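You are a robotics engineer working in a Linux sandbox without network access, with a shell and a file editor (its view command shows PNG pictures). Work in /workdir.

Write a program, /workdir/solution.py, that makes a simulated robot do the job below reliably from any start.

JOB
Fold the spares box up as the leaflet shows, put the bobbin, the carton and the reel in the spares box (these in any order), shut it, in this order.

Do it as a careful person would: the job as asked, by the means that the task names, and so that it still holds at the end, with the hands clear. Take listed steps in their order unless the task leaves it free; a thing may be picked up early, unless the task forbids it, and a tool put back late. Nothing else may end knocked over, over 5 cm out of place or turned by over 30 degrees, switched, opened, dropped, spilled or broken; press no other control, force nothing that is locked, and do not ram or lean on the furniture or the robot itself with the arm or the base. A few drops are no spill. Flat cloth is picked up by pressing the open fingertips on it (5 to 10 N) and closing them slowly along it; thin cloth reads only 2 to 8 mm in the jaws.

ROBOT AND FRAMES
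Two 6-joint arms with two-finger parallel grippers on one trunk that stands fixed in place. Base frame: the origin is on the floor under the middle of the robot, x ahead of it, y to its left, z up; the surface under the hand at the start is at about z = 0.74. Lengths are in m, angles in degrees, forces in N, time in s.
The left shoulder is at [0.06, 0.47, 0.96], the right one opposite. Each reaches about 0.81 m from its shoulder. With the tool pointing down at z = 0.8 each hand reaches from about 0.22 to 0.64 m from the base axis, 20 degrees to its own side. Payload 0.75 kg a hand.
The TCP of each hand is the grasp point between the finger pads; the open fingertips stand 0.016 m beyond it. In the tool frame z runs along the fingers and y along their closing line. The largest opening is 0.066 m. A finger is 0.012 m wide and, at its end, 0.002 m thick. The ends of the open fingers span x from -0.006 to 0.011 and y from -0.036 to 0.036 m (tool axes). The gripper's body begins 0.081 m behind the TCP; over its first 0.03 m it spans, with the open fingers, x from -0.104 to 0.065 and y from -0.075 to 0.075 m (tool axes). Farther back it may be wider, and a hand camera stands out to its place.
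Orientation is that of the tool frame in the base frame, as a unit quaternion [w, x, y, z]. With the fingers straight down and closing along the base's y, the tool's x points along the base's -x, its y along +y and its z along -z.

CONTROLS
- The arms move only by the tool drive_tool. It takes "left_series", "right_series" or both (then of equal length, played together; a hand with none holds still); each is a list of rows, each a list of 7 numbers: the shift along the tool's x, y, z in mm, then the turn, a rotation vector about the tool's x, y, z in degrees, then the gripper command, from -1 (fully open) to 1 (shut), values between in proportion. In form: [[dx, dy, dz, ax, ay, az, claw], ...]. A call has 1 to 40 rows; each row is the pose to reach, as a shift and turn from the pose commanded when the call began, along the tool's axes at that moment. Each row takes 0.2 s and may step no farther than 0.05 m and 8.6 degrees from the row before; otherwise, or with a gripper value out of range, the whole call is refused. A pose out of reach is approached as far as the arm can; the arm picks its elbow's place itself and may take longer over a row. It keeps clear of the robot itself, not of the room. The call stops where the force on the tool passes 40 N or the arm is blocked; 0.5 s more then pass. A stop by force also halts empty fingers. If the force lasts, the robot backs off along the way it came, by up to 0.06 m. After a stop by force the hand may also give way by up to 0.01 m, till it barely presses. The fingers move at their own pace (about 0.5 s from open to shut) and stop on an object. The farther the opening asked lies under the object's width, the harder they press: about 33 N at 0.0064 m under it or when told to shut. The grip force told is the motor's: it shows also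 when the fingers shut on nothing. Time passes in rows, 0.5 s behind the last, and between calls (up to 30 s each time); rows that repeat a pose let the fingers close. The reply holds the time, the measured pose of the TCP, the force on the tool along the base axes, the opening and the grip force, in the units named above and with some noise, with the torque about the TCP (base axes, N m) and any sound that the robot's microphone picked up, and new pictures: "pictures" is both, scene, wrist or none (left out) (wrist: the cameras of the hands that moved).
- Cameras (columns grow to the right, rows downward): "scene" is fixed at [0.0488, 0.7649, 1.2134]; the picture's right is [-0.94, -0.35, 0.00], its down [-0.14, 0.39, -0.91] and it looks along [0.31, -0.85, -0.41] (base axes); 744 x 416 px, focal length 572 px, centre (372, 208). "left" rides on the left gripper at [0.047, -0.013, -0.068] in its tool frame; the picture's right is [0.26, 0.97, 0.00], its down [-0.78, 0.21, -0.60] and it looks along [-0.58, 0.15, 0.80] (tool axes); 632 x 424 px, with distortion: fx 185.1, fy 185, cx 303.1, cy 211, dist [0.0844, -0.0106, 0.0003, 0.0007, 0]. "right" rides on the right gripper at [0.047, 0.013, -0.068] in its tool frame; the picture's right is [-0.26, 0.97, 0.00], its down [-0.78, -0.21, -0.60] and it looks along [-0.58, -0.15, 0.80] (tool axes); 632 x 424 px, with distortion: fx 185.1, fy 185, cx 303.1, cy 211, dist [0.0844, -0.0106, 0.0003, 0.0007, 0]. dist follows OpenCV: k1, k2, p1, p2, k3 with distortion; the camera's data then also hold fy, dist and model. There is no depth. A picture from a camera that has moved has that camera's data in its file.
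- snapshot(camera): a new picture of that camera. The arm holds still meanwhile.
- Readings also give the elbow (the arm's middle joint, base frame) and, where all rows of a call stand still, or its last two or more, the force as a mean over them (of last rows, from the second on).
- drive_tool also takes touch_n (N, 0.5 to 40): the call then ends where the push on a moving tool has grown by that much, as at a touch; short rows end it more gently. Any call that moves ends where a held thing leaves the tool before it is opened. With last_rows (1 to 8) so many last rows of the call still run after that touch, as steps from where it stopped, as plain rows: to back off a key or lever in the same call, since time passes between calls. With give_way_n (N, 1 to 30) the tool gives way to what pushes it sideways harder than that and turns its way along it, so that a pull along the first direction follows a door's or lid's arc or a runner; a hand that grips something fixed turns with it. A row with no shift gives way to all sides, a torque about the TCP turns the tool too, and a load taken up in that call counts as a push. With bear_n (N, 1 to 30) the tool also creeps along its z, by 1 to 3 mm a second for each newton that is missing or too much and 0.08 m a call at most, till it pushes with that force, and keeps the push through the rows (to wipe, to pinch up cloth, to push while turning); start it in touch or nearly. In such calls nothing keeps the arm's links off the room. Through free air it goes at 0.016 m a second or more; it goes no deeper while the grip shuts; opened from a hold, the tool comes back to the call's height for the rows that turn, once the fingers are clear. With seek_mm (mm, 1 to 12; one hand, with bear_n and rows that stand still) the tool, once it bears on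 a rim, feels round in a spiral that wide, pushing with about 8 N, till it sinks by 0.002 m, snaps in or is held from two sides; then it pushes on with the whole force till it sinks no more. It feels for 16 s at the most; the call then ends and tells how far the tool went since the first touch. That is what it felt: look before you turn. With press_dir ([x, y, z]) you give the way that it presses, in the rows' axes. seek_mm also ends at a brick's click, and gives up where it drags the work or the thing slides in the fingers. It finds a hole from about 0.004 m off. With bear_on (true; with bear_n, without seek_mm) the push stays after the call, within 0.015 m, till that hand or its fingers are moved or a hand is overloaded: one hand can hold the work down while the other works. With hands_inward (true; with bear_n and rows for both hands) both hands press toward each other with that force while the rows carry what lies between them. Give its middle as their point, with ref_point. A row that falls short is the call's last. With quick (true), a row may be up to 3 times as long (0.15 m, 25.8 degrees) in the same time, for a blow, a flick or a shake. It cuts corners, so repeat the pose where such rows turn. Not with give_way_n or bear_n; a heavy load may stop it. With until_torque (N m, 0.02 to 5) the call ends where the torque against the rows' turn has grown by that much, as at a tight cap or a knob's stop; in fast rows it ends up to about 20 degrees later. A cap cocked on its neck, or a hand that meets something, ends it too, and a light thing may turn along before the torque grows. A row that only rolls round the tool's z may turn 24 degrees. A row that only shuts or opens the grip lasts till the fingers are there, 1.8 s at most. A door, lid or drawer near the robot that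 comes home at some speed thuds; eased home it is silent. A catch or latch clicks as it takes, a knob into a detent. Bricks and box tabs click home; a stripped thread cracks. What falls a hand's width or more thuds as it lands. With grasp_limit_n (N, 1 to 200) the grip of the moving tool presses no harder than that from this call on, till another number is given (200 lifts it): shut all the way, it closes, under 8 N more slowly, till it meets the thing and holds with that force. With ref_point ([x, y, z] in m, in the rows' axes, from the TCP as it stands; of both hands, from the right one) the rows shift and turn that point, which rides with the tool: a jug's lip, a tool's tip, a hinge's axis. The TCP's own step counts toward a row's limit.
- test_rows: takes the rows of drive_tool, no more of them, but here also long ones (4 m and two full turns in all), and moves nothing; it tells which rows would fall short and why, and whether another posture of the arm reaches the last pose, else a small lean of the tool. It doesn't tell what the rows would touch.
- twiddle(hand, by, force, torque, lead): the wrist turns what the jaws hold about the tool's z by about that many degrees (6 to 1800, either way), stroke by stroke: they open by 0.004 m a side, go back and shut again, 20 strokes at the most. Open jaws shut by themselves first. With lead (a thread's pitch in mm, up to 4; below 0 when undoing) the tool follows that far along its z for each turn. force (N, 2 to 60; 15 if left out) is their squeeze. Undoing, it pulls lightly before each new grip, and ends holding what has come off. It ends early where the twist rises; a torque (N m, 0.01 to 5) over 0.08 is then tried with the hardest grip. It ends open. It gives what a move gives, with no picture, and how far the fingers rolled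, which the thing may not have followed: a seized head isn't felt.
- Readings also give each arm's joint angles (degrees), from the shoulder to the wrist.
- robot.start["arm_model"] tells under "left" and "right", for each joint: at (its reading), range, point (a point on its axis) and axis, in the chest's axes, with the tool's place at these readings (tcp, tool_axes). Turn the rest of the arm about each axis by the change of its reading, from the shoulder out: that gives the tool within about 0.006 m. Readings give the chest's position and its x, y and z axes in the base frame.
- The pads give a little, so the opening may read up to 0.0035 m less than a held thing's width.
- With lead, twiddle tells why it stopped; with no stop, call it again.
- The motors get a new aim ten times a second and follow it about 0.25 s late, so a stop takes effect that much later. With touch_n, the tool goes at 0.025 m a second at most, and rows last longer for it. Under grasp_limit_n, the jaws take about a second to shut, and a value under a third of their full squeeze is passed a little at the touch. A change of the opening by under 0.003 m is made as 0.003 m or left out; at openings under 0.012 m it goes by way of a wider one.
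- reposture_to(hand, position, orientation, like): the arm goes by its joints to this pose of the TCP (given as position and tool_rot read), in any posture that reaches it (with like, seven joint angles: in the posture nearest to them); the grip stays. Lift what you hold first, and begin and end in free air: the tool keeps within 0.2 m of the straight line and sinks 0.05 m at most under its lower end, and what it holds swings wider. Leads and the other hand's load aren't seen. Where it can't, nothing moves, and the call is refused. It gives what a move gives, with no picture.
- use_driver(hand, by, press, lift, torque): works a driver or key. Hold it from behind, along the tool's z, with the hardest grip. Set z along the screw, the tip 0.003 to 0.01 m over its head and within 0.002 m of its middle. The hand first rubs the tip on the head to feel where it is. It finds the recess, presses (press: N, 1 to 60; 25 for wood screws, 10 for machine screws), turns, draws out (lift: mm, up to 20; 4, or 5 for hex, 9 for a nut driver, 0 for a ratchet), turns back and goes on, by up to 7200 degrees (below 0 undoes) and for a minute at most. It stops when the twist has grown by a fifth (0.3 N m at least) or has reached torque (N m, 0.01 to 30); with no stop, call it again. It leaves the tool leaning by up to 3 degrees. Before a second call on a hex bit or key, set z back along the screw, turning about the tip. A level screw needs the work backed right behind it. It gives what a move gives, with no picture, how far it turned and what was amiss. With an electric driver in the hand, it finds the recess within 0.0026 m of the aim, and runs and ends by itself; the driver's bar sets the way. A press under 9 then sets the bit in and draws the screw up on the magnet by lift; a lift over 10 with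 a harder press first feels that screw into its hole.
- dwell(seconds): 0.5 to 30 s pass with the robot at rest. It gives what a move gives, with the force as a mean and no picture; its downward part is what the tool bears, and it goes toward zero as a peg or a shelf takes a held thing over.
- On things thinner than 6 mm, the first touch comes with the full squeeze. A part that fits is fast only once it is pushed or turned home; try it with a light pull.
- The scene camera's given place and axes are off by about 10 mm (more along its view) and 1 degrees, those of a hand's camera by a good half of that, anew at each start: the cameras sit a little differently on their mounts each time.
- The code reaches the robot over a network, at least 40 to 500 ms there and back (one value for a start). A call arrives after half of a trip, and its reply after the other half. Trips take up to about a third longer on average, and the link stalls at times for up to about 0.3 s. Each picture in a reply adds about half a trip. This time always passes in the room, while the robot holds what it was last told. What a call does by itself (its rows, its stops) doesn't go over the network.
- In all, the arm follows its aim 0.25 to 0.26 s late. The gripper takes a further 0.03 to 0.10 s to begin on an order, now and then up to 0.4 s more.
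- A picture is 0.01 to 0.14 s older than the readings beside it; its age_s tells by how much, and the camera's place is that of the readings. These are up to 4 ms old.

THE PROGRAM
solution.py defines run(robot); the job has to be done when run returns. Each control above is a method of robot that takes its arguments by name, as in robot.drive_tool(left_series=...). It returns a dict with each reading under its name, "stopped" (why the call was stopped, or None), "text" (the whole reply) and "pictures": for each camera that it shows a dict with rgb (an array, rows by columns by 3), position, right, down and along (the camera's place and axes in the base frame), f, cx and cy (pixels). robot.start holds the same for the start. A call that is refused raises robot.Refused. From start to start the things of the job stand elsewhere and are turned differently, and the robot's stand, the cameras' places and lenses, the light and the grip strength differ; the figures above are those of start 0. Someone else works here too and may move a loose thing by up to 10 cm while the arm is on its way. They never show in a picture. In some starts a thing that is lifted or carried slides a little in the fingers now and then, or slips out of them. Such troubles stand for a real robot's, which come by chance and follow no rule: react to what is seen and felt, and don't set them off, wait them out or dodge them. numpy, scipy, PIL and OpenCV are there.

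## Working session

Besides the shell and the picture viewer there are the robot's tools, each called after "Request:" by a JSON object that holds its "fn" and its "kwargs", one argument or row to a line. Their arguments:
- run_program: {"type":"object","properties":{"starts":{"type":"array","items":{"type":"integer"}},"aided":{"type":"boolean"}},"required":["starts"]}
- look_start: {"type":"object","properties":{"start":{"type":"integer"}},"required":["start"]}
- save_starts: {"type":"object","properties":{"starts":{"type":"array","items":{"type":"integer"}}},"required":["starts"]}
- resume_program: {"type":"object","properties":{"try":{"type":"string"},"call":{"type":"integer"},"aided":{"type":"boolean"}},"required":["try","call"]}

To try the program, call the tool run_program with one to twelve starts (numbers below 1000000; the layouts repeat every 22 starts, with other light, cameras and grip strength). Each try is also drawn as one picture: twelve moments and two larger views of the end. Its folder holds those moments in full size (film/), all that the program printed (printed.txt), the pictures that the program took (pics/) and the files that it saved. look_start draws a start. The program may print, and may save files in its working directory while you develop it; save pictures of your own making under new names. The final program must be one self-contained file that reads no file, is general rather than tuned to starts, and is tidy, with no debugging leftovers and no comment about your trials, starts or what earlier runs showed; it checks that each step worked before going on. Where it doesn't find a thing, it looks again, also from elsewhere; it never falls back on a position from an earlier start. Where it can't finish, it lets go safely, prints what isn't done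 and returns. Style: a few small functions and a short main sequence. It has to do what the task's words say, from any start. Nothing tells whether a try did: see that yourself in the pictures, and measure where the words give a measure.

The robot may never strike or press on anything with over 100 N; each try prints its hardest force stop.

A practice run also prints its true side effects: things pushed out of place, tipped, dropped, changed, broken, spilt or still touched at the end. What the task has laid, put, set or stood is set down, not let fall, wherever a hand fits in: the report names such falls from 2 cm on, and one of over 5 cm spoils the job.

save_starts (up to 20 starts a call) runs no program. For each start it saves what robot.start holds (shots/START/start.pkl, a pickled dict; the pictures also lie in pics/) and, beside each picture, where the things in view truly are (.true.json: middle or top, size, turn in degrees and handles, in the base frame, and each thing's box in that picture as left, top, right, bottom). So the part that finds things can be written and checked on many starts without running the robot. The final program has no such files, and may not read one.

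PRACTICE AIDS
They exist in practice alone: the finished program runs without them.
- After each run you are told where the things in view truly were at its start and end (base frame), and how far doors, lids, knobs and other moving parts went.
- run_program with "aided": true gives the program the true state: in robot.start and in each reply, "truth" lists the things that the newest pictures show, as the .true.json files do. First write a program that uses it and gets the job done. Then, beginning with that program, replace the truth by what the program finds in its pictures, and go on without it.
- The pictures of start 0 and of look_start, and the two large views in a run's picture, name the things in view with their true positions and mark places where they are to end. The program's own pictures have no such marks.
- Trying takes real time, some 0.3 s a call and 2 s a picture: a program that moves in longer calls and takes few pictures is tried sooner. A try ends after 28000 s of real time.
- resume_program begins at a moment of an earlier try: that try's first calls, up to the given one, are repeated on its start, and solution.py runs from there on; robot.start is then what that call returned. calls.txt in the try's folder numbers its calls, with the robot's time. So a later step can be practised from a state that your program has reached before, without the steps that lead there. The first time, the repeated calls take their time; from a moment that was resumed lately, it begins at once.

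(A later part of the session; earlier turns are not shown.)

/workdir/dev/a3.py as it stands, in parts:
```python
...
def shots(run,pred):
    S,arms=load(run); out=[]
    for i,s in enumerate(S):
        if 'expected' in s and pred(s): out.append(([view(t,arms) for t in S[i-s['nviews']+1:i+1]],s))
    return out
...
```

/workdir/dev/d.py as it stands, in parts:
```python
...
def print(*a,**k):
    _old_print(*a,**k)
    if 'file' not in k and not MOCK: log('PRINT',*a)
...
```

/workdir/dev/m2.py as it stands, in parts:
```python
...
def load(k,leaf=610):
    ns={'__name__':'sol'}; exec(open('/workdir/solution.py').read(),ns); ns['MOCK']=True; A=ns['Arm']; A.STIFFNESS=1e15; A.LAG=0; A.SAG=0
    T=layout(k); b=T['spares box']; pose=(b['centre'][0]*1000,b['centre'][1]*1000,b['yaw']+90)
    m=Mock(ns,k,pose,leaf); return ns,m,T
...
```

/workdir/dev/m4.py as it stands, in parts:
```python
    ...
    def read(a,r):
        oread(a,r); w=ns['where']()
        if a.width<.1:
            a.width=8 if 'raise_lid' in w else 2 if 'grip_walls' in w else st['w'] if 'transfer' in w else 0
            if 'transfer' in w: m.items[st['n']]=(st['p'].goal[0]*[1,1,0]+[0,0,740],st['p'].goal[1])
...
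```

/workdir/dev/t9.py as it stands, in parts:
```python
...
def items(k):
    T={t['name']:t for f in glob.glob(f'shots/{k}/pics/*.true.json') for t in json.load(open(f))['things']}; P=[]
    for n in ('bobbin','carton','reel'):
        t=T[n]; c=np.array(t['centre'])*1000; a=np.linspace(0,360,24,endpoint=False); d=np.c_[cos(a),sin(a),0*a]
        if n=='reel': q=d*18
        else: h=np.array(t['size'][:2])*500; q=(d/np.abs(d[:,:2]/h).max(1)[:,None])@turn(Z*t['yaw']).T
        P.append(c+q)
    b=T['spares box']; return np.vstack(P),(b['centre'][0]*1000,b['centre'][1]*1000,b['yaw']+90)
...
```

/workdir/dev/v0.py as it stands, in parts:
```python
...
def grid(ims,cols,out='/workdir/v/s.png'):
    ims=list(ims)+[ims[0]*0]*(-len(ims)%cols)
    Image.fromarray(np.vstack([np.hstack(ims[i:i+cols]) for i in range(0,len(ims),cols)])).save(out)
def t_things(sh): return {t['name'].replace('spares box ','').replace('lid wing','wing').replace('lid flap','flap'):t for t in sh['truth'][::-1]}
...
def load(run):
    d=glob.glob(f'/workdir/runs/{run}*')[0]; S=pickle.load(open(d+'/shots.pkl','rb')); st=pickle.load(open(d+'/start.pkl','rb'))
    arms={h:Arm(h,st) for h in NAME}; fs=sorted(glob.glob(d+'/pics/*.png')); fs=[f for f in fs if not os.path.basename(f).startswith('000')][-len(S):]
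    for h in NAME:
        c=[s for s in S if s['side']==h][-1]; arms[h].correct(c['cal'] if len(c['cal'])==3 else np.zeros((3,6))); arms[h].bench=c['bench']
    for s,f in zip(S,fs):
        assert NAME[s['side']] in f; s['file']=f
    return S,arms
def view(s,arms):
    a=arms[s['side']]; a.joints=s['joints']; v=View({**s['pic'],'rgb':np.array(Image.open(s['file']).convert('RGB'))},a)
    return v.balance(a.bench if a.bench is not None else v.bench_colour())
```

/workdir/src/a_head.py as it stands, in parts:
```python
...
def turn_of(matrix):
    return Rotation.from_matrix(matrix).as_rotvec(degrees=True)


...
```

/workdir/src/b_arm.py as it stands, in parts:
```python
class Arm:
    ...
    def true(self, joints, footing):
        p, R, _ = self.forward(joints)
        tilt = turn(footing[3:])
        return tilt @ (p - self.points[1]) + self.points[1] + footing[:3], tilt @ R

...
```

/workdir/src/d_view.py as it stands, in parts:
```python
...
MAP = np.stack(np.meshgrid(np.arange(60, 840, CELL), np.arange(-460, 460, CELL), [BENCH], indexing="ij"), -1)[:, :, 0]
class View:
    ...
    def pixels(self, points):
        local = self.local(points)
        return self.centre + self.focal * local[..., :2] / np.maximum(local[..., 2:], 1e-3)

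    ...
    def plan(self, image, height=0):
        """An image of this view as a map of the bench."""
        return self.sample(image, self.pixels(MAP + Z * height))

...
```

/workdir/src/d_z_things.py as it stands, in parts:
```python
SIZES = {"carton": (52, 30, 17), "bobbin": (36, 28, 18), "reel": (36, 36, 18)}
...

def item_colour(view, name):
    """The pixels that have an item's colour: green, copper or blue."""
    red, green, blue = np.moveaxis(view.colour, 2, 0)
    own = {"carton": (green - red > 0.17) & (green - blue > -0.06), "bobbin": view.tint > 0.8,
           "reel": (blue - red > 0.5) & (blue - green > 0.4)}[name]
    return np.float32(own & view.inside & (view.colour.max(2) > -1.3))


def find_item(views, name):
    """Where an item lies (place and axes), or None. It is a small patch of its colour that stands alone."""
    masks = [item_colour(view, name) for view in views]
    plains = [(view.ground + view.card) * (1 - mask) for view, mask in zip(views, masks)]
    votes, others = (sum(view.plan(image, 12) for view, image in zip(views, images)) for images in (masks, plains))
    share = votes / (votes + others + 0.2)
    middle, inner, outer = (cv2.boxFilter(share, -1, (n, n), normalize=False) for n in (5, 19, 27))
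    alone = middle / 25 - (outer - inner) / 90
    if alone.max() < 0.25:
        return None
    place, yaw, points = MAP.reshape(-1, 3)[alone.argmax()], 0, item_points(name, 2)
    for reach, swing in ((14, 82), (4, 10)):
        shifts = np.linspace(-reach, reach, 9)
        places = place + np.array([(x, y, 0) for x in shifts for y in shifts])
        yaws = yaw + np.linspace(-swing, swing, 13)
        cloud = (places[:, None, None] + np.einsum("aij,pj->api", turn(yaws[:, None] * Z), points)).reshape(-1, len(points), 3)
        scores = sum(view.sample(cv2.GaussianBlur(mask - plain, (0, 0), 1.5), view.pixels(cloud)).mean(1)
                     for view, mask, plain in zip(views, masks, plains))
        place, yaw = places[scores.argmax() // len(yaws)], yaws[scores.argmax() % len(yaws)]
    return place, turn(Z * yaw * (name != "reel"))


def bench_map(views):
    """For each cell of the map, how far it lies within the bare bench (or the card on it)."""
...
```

View /workdir/v/s.png

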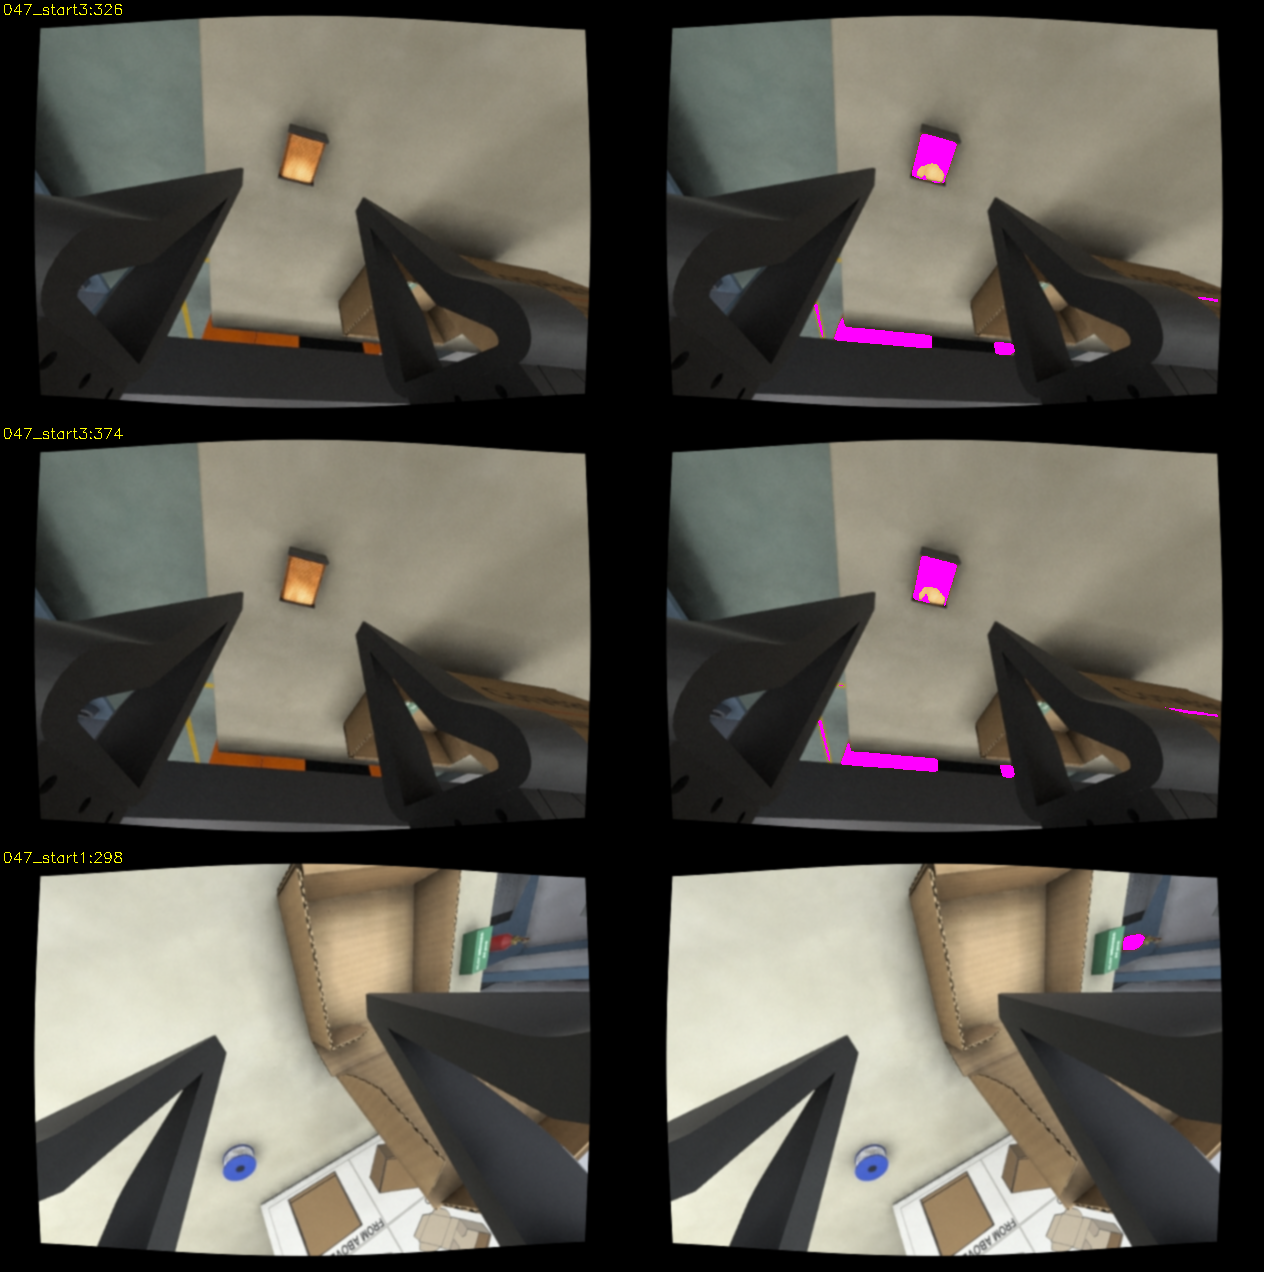

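```bash
cd /workdir && ls runs/047_start1/pics/*.png | wc -l; ls runs/047_start1/pics/*.png | tail -22 | xargs -n1 basename | tr '\n' ' '; python3 - <<'P'
import pickle
S=pickle.load(open('/workdir/runs/047_start1/shots.pkl','rb')); print(len(S)); print([(s['n'],s['side'],s['tag']) for s in S[-26:]])
P
tail -5 runs/047_start1/calls.txt | cut -c1-200; cat dev/a3.py | head -30
```

```text
105
322_left.png 323_right.png 328_left.png 338_left.png 339_right.png 344_left.png 348_left.png 352_left.png 355_left.png 356_right.png 361_left.png 365_left.png 369_left.png 380_left.png 381_right.png 385_right.png 396_left.png 397_right.png 399_left.png 400_right.png 421_left.png 422_right.png 102
[(271, 1, 'check<crease_back'), (272, -1, 'check<crease_back'), (274, 1, 'look<raise_lid'), (275, -1, 'look<raise_lid'), (283, 1, 'check<raise_lid'), (284, -1, 'check<raise_lid'), (288, 1, 'approach<transfer'), (298, 1, 'check<transfer'), (299, -1, 'check<transfer'), (303, 1, 'approach<transfer'), (307, 1, 'approach<transfer'), (311, 1, 'approach<transfer'), (314, 1, 'check'), (315, -1, 'check'), (319, 1, 'approach<transfer'), (323, 1, 'approach<transfer'), (327, 1, 'approach<transfer'), (337, 1, 'check<transfer'), (338, -1, 'check<transfer'), (342, -1, 'approach<transfer'), (352, 1, 'check<transfer'), (353, -1, 'check<transfer'), (355, 1, 'look<shut'), (356, -1, 'look<shut'), (376, 1, 'check<shut'), (377, -1, 'check<shut')]
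373 702.7 s drive_tool
374 708.3 s dwell
375 710.4 s drive_tool
376 710.5 s snapshot
377 710.6 s snapshot
import sys; sys.path.insert(0,'dev')
exec(open('dev/v0.py').read())
def shots(run,pred):
    S,arms=load(run); out=[]
    for i,s in enumerate(S):
        if 'expected' in s and pred(s): out.append(([view(t,arms) for t in S[i-s['nviews']+1:i+1]],s))
    return out
if __name__=='__main__':
    ims=[]
    for run in ('041_start9','041_start0'):
        vs,s=shots(run,lambda s:'flap' in s['expected'])[0]
        for v in vs:
            im=draw(v,Box(**s['after'])); im[v.ground>0]=im[v.ground>0]*[.8,1,.8]; ims.append(im)
    grid(ims,2)
```

```bash
cd /workdir && sed -i "s#d=glob.glob(f'/workdir/runs/{run}\*')\[0\]#d=f'/workdir/runs/{run}'#" dev/v0.py && cat > dev/a9.py <<'P'
"""item detection test set: crops of truth places"""
import sys; sys.path.insert(0,'dev')
exec(open('dev/v0.py').read())
def groups(run):
    S,arms=load(run); st=pickle.load(open(f'/workdir/runs/{run}/states.pkl','rb')); g=st[0]['gauge']
    out=[S[:12]]; i=12
    while i<len(S):
        t=S[i]['tag']
        if t.startswith('approach'): out.append(S[i:i+1]); i+=1
        elif t.startswith(('check','locate')): out.append(S[i:i+2]); i+=2
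        else: i+=1
    return out,arms,g
def true_items(G,g,known):
    for s in G[::-1]:
        for k,t in t_things(s).items():
            if k in SIZES: known[k]=(np.r_[np.array(t['centre'][:2])*1000-g[:2],740+(3 if t['centre'][2]>.7505 or k=='carton' and t['centre'][2]>.7495 else 0)],t['yaw']-g[2])
    return known
if __name__=='__main__':
    ims=[]
    for run in sys.argv[2:]:
        Gs,arms,g=groups(run); known={}
        for G in Gs:
            true_items(G,g,known); name=sys.argv[1]
            if name not in known or not (len(G)==1 or G is Gs[1] or G is Gs[-2]): continue
            for s in G:
                v=view(s,arms); p=known[name][0]; c=v.pixels(p+Z*9)
                if not(30<c[0]<600 and 30<c[1]<390): continue
                im=np.uint8(np.clip(np.exp(v.log)-8,0,255)); im=cv2.getRectSubPix(im,(80,80),tuple(map(float,c))); 
                m=cv2.getRectSubPix(item_colour(v,name),(80,80),tuple(map(float,c)))>.5
                im2=im.copy(); im2[m]=(255,0,255); ims.append(np.vstack([im,im2]))
    ims=ims[::max(1,len(ims)//56)][:56]
    grid([cv2.resize(i,None,fx=1.3,fy=1.3) for i in ims],14)
P
python3 dev/a9.py bobbin 047_start1 047_start3 047_start9 047_start11 047_start13 047_start16 044_start21 041_start0 041_start5 041_start12
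```

```text
(no output)
```

View /workdir/v/s.png

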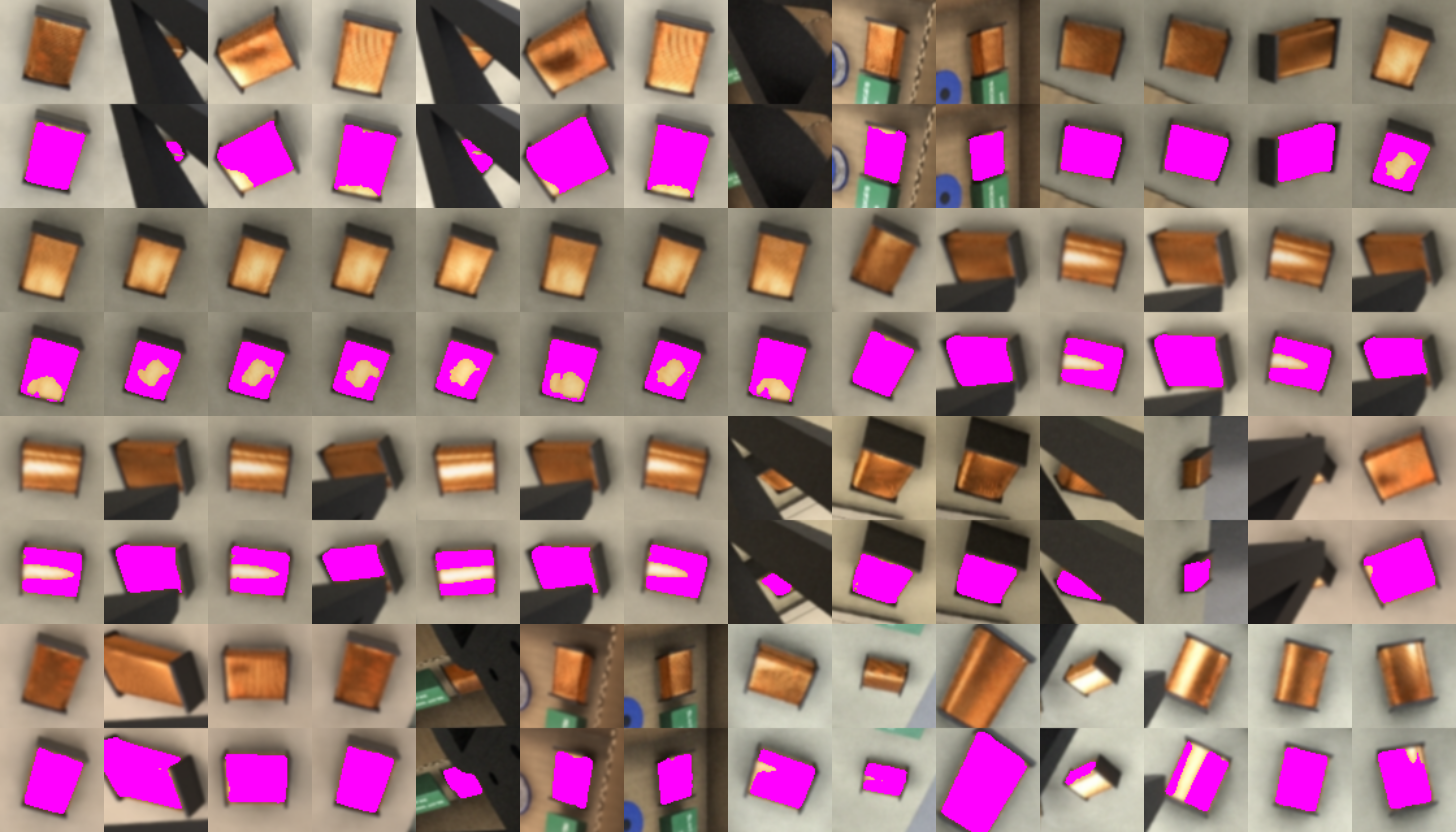

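```bash
cd /workdir && python3 - <<'P'
s=open('src/d_z_things.py').read()
a=s.index('def item_colour'); b=s.index('    place, yaw, points = MAP')
s=s[:a]+'''def item_colour(view, name):
    """The pixels that have an item's colour (green, copper or blue), with the glare and the print among them."""
    red, green, blue = np.moveaxis(view.colour, 2, 0)
    own = {"carton": (green - red > 0.17) & (green - blue > -0.06), "bobbin": (view.tint > 0.8) & (green - blue > 0.2),
           "reel": (blue - red > 0.5) & (blue - green > 0.4)}[name]
    own = np.uint8(own & view.inside & (view.colour.max(2) > -1.3))
    own |= (red > 0.2) & (view.tint > 0.1) & (cv2.dilate(own, np.ones((17, 17))) > 0)
    return np.float32(cv2.morphologyEx(own, cv2.MORPH_CLOSE, np.ones((11, 11))))


def find_item(views, name, depth):
    """Where an item lies (place and axes), or None. It is a small patch of its colour that stands alone on the bench."""
    masks = [item_colour(view, name) for view in views]
    plains = [(view.ground + view.card) * (1 - mask) for view, mask in zip(views, masks)]
    votes, others = (sum(view.plan(image, 12) for view, image in zip(views, images)) for images in (masks, plains))
    share = votes / (votes + others + 0.2)
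    middle, inner, outer = (cv2.boxFilter(share, -1, (n, n), normalize=False) for n in (5, 19, 27))
    alone = (middle / 25 - (outer - inner) / 90) * (depth > 10) * (MAP[..., 0] > 190)
    if alone.max() < 0.25:
        return None
    if name == "bobbin":
        masks = [np.maximum(mask, 0.7 * cv2.dilate(mask, np.ones((13, 13))) * (view.colour.max(2) < -0.6)) for view, mask in zip(views, masks)]
        plains = [plain * (mask == 0) for plain, mask in zip(plains, masks)]
'''+s[b:]
open('src/d_z_things.py','w').write(s)
P
cat > dev/a10.py <<'P'
import sys; sys.path.insert(0,'dev'); A=sys.argv[1:]; __name__='x'
exec(open('dev/a9.py').read())
R={}
for run in A:
    Gs,arms,g=groups(run); known={}; depth=None
    for G in Gs:
        true_items(G,g,known); vs=[view(s,arms) for s in G]
        if depth is None: depth=bench_map(vs)
        for name,(p,yaw) in known.items():
            if len(G)==1:
                tcp=vs[0].arm.true(vs[0].joints+vs[0].arm.offsets,vs[0].arm.footing); 
                if np.linalg.norm(tcp[0]+tcp[1][:,2]*67-p)>25: continue
            f=find_item(vs,name,depth); r=R.setdefault((name,len(G)),[])
            if not f: r.append([np.nan]*3); 
            else:
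                e=np.r_[(f[0]-p)[:2],((turn_of(f[1])[2]-yaw+90)%180-90)*(name!='reel')]; r.append(e)
            if (not f and len(G)!=2) or f and (np.abs(e[:2]).max()>(5 if len(G)==1 else 16) or len(G)==1 and abs(e[2])>10): print(run,G[0]['n'],len(G),name,p[:2].round(),f and e.round())
for k,r in sorted(R.items()):
    r=np.array(r); ok=~np.isnan(r[:,0]); d=np.hypot(*r[ok,:2].T); print(k,len(r),'missed',(~ok).sum(),'pos 50/90/max',np.percentile(d,[50,90,100]).round(1),'yaw>20:',(np.abs(r[ok,2])>20).sum())
P
(python3 dev/a10.py 047_start1 047_start3 047_start9 044_start21 041_start0 > /tmp/a.txt 2>&1 & python3 dev/a10.py 047_start11 047_start13 047_start16 041_start5 041_start12 044_start3 > /tmp/b.txt 2>&1; wait); cat /tmp/a.txt /tmp/b.txt
```

```text
047_start1 55 2 reel [ 381. -204.] [  3. -16.   0.]
047_start1 101 2 reel [ 381. -204.] [  4. -20.   0.]
047_start1 150 2 reel [ 381. -204.] [ -10. -174.    0.]
047_start1 376 2 reel [362.   1.] [  28. -375.    0.]
047_start3 290 2 reel [ 407. -154.] [  7. -17.   0.]
044_start21 55 2 reel [ 371. -192.] [  3. -24.   0.]
044_start21 157 2 reel [ 371. -192.] [  7. -21.   0.]
044_start21 212 2 reel [ 371. -192.] [  9. -17.   0.]
044_start21 465 2 reel [361.  -3.] [ 141. -375.    0.]
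041_start0 325 2 reel [ 266. -219.] [ 105. -111.    0.]
041_start0 350 2 reel [ 266. -219.] [ 104. -111.    0.]
041_start0 372 2 reel [ 266. -219.] [ 104. -111.    0.]
('bobbin', 1) 25 missed 0 pos 50/90/max [1.8 2.5 4. ] yaw>20: 0
('bobbin', 2) 101 missed 3 pos 50/90/max [ 3.1  8.1 15.3] yaw>20: 20
('bobbin', 12) 5 missed 0 pos 50/90/max [1.7 2.3 2.4] yaw>20: 1
('carton', 1) 7 missed 0 pos 50/90/max [1.8 2.9 3.1] yaw>20: 0
('carton', 2) 101 missed 2 pos 50/90/max [1.  2.1 2.9] yaw>20: 0
('carton', 12) 5 missed 0 pos 50/90/max [1.  1.7 2. ] yaw>20: 0
('reel', 1) 3 missed 0 pos 50/90/max [1.4 1.4 1.4] yaw>20: 0
('reel', 2) 101 missed 0 pos 50/90/max [  5.2  19.7 400.7] yaw>20: 0
('reel', 12) 5 missed 0 pos 50/90/max [1.  2.9 3.1] yaw>20: 0
047_start11 36 1 bobbin [623. 120.] [ 9. -1.  1.]
047_start11 41 1 bobbin [623. 120.] [ 9. -1.  1.]
047_start13 154 2 reel [ 340. -315.] [  3. -18.  -0.]
047_start13 176 2 reel [ 340. -315.] [  4. -19.  -0.]
047_start13 199 2 reel [ 340. -315.] [  4. -19.  -0.]
047_start13 222 2 reel [ 340. -315.] [  5. -23.  -0.]
041_start12 35 2 reel [ 360. -155.] [  1. -19.  -0.]
041_start12 69 2 reel [ 360. -155.] [  1. -18.  -0.]
041_start12 95 2 reel [ 360. -155.] [  2. -18.  -0.]
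041_start12 139 2 reel [ 360. -155.] [  1. -18.  -0.]
041_start12 159 2 reel [ 360. -155.] [  1. -18.  -0.]
041_start12 179 2 reel [ 360. -155.] [  1. -18.  -0.]
041_start12 222 2 reel [ 360. -155.] [  2. -17.  -0.]
041_start12 410 2 bobbin [353. 301.] [17.  7. -3.]
044_start3 366 2 reel [ 408. -154.] [  6. -19.   0.]
('bobbin', 1) 15 missed 0 pos 50/90/max [1.8 6.9 8.9] yaw>20: 0
('bobbin', 2) 100 missed 4 pos 50/90/max [ 3.3  8.4 18.8] yaw>20: 17
('bobbin', 12) 6 missed 0 pos 50/90/max [1.5 2.  2.1] yaw>20: 0
('carton', 1) 6 missed 0 pos 50/90/max [1.4 3.  4.1] yaw>20: 0
('carton', 2) 100 missed 7 pos 50/90/max [ 1.6  2.8 14.3] yaw>20: 1
('carton', 12) 6 missed 0 pos 50/90/max [1.1 1.7 1.9] yaw>20: 0
('reel', 1) 2 missed 0 pos 50/90/max [1.5 2.  2.1] yaw>20: 0
('reel', 2) 100 missed 2 pos 50/90/max [ 7.7 18.3 23.4] yaw>20: 0
('reel', 12) 6 missed 0 pos 50/90/max [2.6 9.2 9.2] yaw>20: 0
```

```bash
cd /workdir && wc -l src/*.py && cat src/a_head.py src/b_arm.py src/c_box.py
```

```text
   40 src/a_head.py
  141 src/b_arm.py
   95 src/c_box.py
  221 src/d_view.py
   76 src/d_z_things.py
   97 src/e_rig.py
   79 src/f_look.py
   77 src/g_spot.py
  226 src/h_fold.py
  210 src/i_items.py
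   33 src/j_shut.py
   32 src/k_main.py
 1327 total
import contextlib
import itertools
import re

import cv2
import numpy as np
from scipy.optimize import least_squares
from scipy.spatial.transform import Rotation

X, Y, Z = np.eye(3)
LEFT, RIGHT = 1, -1
NAME = {LEFT: "left", RIGHT: "right"}
BENCH = 740.0
WIDE = 66.0


class Trouble(Exception):
    """A step did not work."""


def turn(vector):
    return Rotation.from_rotvec(vector, degrees=True).as_matrix()


def turn_of(matrix):
    return Rotation.from_matrix(matrix).as_rotvec(degrees=True)


def unit(vector):
    return np.asarray(vector, float) / np.linalg.norm(vector)


def cos(degrees):
    return np.cos(np.radians(degrees))


def sin(degrees):
    return np.sin(np.radians(degrees))


class Arm:
    """One arm: its kinematics, and rows that allow for its soft joints. Lengths in mm."""

    JOINTS = [0, 1, 3, 4, 5, 6]
    LAG = np.array([0.2, 1.0, 0.55, 0.35, 0.25, 0.35])
    SAG = np.array([0, 0.35, 0, 0, 0.2, 0])
    STIFFNESS = np.array([170, 250, 390, 70, 170, 15.0]) * 1000

    def __init__(self, side, start):
        self.name = NAME[side]
        model, chest = start["arm_model"][self.name], np.array(start["chest position"])
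        self.zero = np.array(model["at"])[self.JOINTS]
        self.range = np.array(model["range"])[self.JOINTS]
        self.points = (np.array(model["point"])[self.JOINTS] + chest) * 1000
        self.axes = np.array([unit(a) for a in np.array(model["axis"])[self.JOINTS]])
        self.tcp = (np.array(model["tcp"]) + chest) * 1000
        self.frame = turn(turn_of(np.array(model["tool_axes"]).T))
        self.errors = self.offsets, self.footing, self.mount = np.zeros((3, 6))
        self.heading = np.zeros(6)
        self.gap = WIDE
        self.read(start)
        self.command = self.told
        self.relax()

    def forward(self, joints):
        """Place, axes and Jacobian of the tool."""
        R, t, points, axes = np.eye(3), np.zeros(3), [], []
        for point, axis, step in zip(self.points, self.axes, turn(self.axes * (joints - self.zero)[:, None])):
            points.append(R @ point + t)
            axes.append(R @ axis)
            R, t = R @ step, R @ (point - step @ point) + t
        p = R @ self.tcp + t
        return p, R @ self.frame, np.vstack([np.cross(axes, p - points).T, np.transpose(axes)])

    def inverse(self, p, R, joints):
        """Joint angles near the given ones for this pose, and whether they reach it."""
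        joints, weight = np.array(joints, float), np.repeat([1, 200], 3)
        for _ in range(40):
            here, axes, J = self.forward(joints)
            miss = np.r_[p - here, np.radians(turn_of(R @ axes.T))] * weight
            if np.abs(miss).max() < 0.02:
                break
            J = J * weight[:, None]
            step = np.degrees(np.linalg.solve(J.T @ J + np.eye(6), J.T @ miss))
            joints += step * min(1, 15 / np.abs(step).max())
        free = np.all(joints > self.range[:, 0] + 3) and np.all(joints < self.range[:, 1] - 3)
        return joints, np.abs(miss).max() < 0.3 and free and joints[2] > 25

    def read(self, reply):
        w, x, y, z = reply[self.name + "_tool_rot"]
        self.told = np.array(reply[self.name + "_position"]) * 1000, Rotation.from_quat([x, y, z, w]).as_matrix()
        self.joints = self.inverse(*self.told, np.array(reply[self.name + "_joint angles"])[self.JOINTS])[0]
        self.width = reply[self.name + "_gripper_width"] * 1000

    def relax(self):
        """Plans on from where the arm has got to."""
        self.aim, self.force, self.bias = self.joints + self.offsets, np.zeros(3), np.zeros(6)

    def trim(self):
        """Makes up for how far the arm is off its aim, until its next swing."""
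        self.bias = self.bias + np.clip(self.aim - self.offsets - self.joints, -0.8, 0.8)

    def correct(self, errors):
        """Takes over how far the joints, the arm's footing and the camera's mount are off."""
        self.aim = self.aim + errors[0] - self.offsets
        self.errors = self.offsets, self.footing, self.mount = errors

    def true(self, joints, footing):
        p, R, _ = self.forward(joints)
        tilt = turn(footing[3:])
        return tilt @ (p - self.points[1]) + self.points[1] + footing[:3], tilt @ R

    def pose(self):
        return self.true(self.joints + self.offsets, self.footing)

    def aimed(self):
        return self.true(self.aim, self.footing)

    def posture(self, p, R):
        """The natural joint angles for a pose."""
        wrist = p - 200 * R[:, 2] - self.points[1]
        for roll in (0, -110, 110):
            joints = self.inverse(p, R, [np.degrees(np.arctan2(wrist[1], wrist[0])), 30, 80, 0, 70, roll])[0]
            joints[3:] = (joints[3:] + 180) % 360 - 180
            if joints[4] < 0:
                joints[3:] = (joints[3:] * [1, -1, 1] + [0, 180, 0]) % 360 - 180
            joints, ok = self.inverse(p, R, joints)
            if ok:
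                return joints
        raise Trouble(f"a pose is out of the {self.name} arm's reach")

    def line(self, joints, p, R, count=1, pace=25):
        """Joint angles along a straight line to a pose."""
        here, axes, _ = self.forward(joints)
        angle, steps = turn_of(axes.T @ R), []
        count = int(np.ceil(max(count, np.linalg.norm(p - here) / pace, np.linalg.norm(angle) / 7) - 1e-3))
        for share in np.arange(1, count + 1) / count:
            joints, ok = self.inverse(here + (p - here) * share, axes @ turn(angle * share), joints)
            if not ok:
                raise Trouble(f"a path is out of the {self.name} arm's reach")
            steps.append(joints)
        return steps

    def swing(self, joints, p, R, count):
        """Joint angles along an even swing of the joints to a pose."""
        goal = self.posture(p, R)
        probe = [self.forward(between)[:2] for between in np.linspace(joints, goal, 9)]
        count = max(count, *(8 * max(np.linalg.norm(b[0] - a[0]) / 40, np.linalg.norm(turn_of(a[1].T @ b[1])) / 7.3)
                             for a, b in zip(probe, probe[1:])))
        return np.linspace(joints, goal, int(np.ceil(count)) + 1)[1:]

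    def plan(self, path, pace, swing):
        """Commanded poses and gaps that take the true tool through waypoints (place, axes, gap, force)."""
        commands, level = [], turn(-self.footing[3:])
        if swing:
            self.bias = np.zeros(6)
        for p, R, gap, force in path:
            p, R = level @ (p - self.points[1] - self.footing[:3]) + self.points[1], level @ R
            count = max(np.linalg.norm(force - self.force) / 6, abs(gap - self.gap) / 20, 1)
            steps = self.swing(self.aim, p, R, count) if swing else self.line(self.aim, p, R, count, pace)
            for done, joints in enumerate(steps, 1):
                share = done / len(steps)
                self.heading = np.clip(self.heading + (joints - self.aim) / 0.3, -1, 1)
                self.aim = joints
                torque = self.forward(joints)[2][:3].T @ (self.force + (force - self.force) * share)
                lead = self.LAG * self.heading - self.SAG + self.bias + np.degrees(torque / self.STIFFNESS)
                place, axes, _ = self.forward(joints - self.offsets + lead)
                before = commands[-1] if commands else self.command
                shift, angle = place - before[0], turn_of(before[1].T @ axes)
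                parts = int(max(np.linalg.norm(shift) / 49, np.linalg.norm(angle) / 8.5)) + 1
                for part in np.arange(1, parts + 1) / parts:
                    commands.append((before[0] + shift * part, before[1] @ turn(angle * part), self.gap + (gap - self.gap) * share))
            self.gap, self.force = gap, force
        return commands

    def rows(self, commands):
        p0, R0 = self.command
        self.command = commands[-1][:2]
        return [np.r_[R0.T @ (p - p0), turn_of(R0.T @ R), np.clip(1 - 2 * gap / WIDE, -1, 1)].tolist() for p, R, gap in commands]


def blank():
    """The panels of the flat blank: parent, direction from the hinge and outline, which begins on the hinge.

    The box's own frame has its origin in the middle of the floor, u toward the lid and v to the left.
    """
    def whole(*half):
        return [*half, *((u, -v) for u, v in half[::-1])]

    table = {
        "floor": (None, X, whole((-66.4, 76.3), (66.6, 76.3))),
        "front wall": ("floor", -X, whole((-66.4, 77.5), (-112, 77.5))),
        "wall top": ("front wall", -X, whole((-112, 73.5), (-118.5, 73.5))),
        "inner wall": ("wall top", -X, whole((-118.5, 73.4), (-161.2, 70.6))),
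        "back wall": ("floor", X, whole((66.6, 76.4), (112, 76.4))),
        "lid": ("back wall", X, whole((112, 72.6), (235, 72.6))),
        "flap": ("lid", X, whole((235, 67.7), (271.7, 55.4))),
    }
    for s, name in NAME.items():
        for part, parent, out, outline in (
                (" side", "floor", Y, [(-63.2, 76.3), (63.2, 76.3), (63.2, 121.3), (-63.2, 121.3)]),
                (" front ear", name + " side", -X, [(-63.2, 79.9), (-121.9, 79.7), (-121.9, 109.2), (-102, 119.3), (-63.2, 119.3)]),
                (" back ear", name + " side", X, [(63.2, 79.9), (115.6, 79.9), (115.6, 109.6), (95.3, 119.6), (63.2, 119.6)]),
                (" wing", "lid", Y, [(117.8, 72), (119.3, 79), (125, 87.9), (138.3, 98.6), (158.2, 109), (213.9, 109), (228.4, 72)]),
                (" tab", "inner wall", -X, [(-161.2, 25.5), (-164.2, 26), (-164.2, 59.8), (-161.2, 60.2)])):
            table[name + part] = parent, out * [1, s, 1], [(u, s * v) for u, v in outline]
    return table


class Panel:
    """A panel's hinge, and points along both rims of its board."""

    def __init__(self, parent, out, outline):
        self.parent, self.axis, self.pivot = parent, np.cross(out, Z), np.array([*outline[0], 1.5])
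        corners = np.array(outline, float)
        rim = np.vstack([np.linspace(a, b, int(np.linalg.norm(b - a) / 10) + 1, endpoint=False)
                         for a, b in zip(corners, np.roll(corners, -1, 0))])
        self.points = np.vstack([np.c_[rim, np.full(len(rim), z)] for z in (0.0, 3.0)])


PANELS = {name: Panel(*entry) for name, entry in blank().items()}
HINGES = [name for name in PANELS if name != "floor" and "tab" not in name]


class Box:
    """Where the box lies, and how far each of its creases is folded."""

    def __init__(self, place, axes, angles):
        self.place, self.axes, self.angles = np.array(place, float), axes, dict(angles)

    @staticmethod
    def lying(x, y, yaw, angles=()):
        return Box([x, y, BENCH], turn(Z * yaw), angles)

    @property
    def spot(self):
        """Its x, y and turn on the bench."""
        return np.r_[self.place[:2], turn_of(self.axes)[2]]

    def local(self, points):
        return (points - self.place) @ self.axes

    def world(self, point):
        return self.place + self.axes @ point

    def folded(self, angles):
        return Box(self.place, self.axes, {**self.angles, **angles})

    def changed(self, step):
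        """The box after a shift, a turn and a change of each hinge's angle."""
        angles = {name: self.angles.get(name, 0) + change for name, change in zip(HINGES, step[6:])}
        return Box(self.place + step[:3], turn(step[3:6]) @ self.axes, angles)

    def frames(self):
        frames = {None: (self.axes, self.place)}
        folds = turn([panel.axis * self.angles.get(name, 0) for name, panel in PANELS.items()])
        for (name, panel), fold in zip(PANELS.items(), folds):
            R, t = frames[panel.parent]
            frames[name] = R @ fold, t + R @ (panel.pivot - fold @ panel.pivot)
        return frames

    def solids(self):
        frames = self.frames()
        return {name: panel.points @ frames[name][0].T + frames[name][1] for name, panel in PANELS.items()}

    def motions(self, name, points, frames):
        """How points of a panel move with each number of a step."""
        motions = np.zeros((len(points), 6 + len(HINGES), 3))
        motions[:, :3] = np.eye(3)
        motions[:, 3:6] = np.radians(np.cross(np.eye(3), (points - self.place)[:, None]))
        while name:
            panel, (R, t) = PANELS[name], frames[name]
            if name in HINGES:
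                motions[:, 6 + HINGES.index(name)] = np.radians(np.cross(R @ panel.axis, points - R @ panel.pivot - t))
            name = panel.parent
        return motions
```

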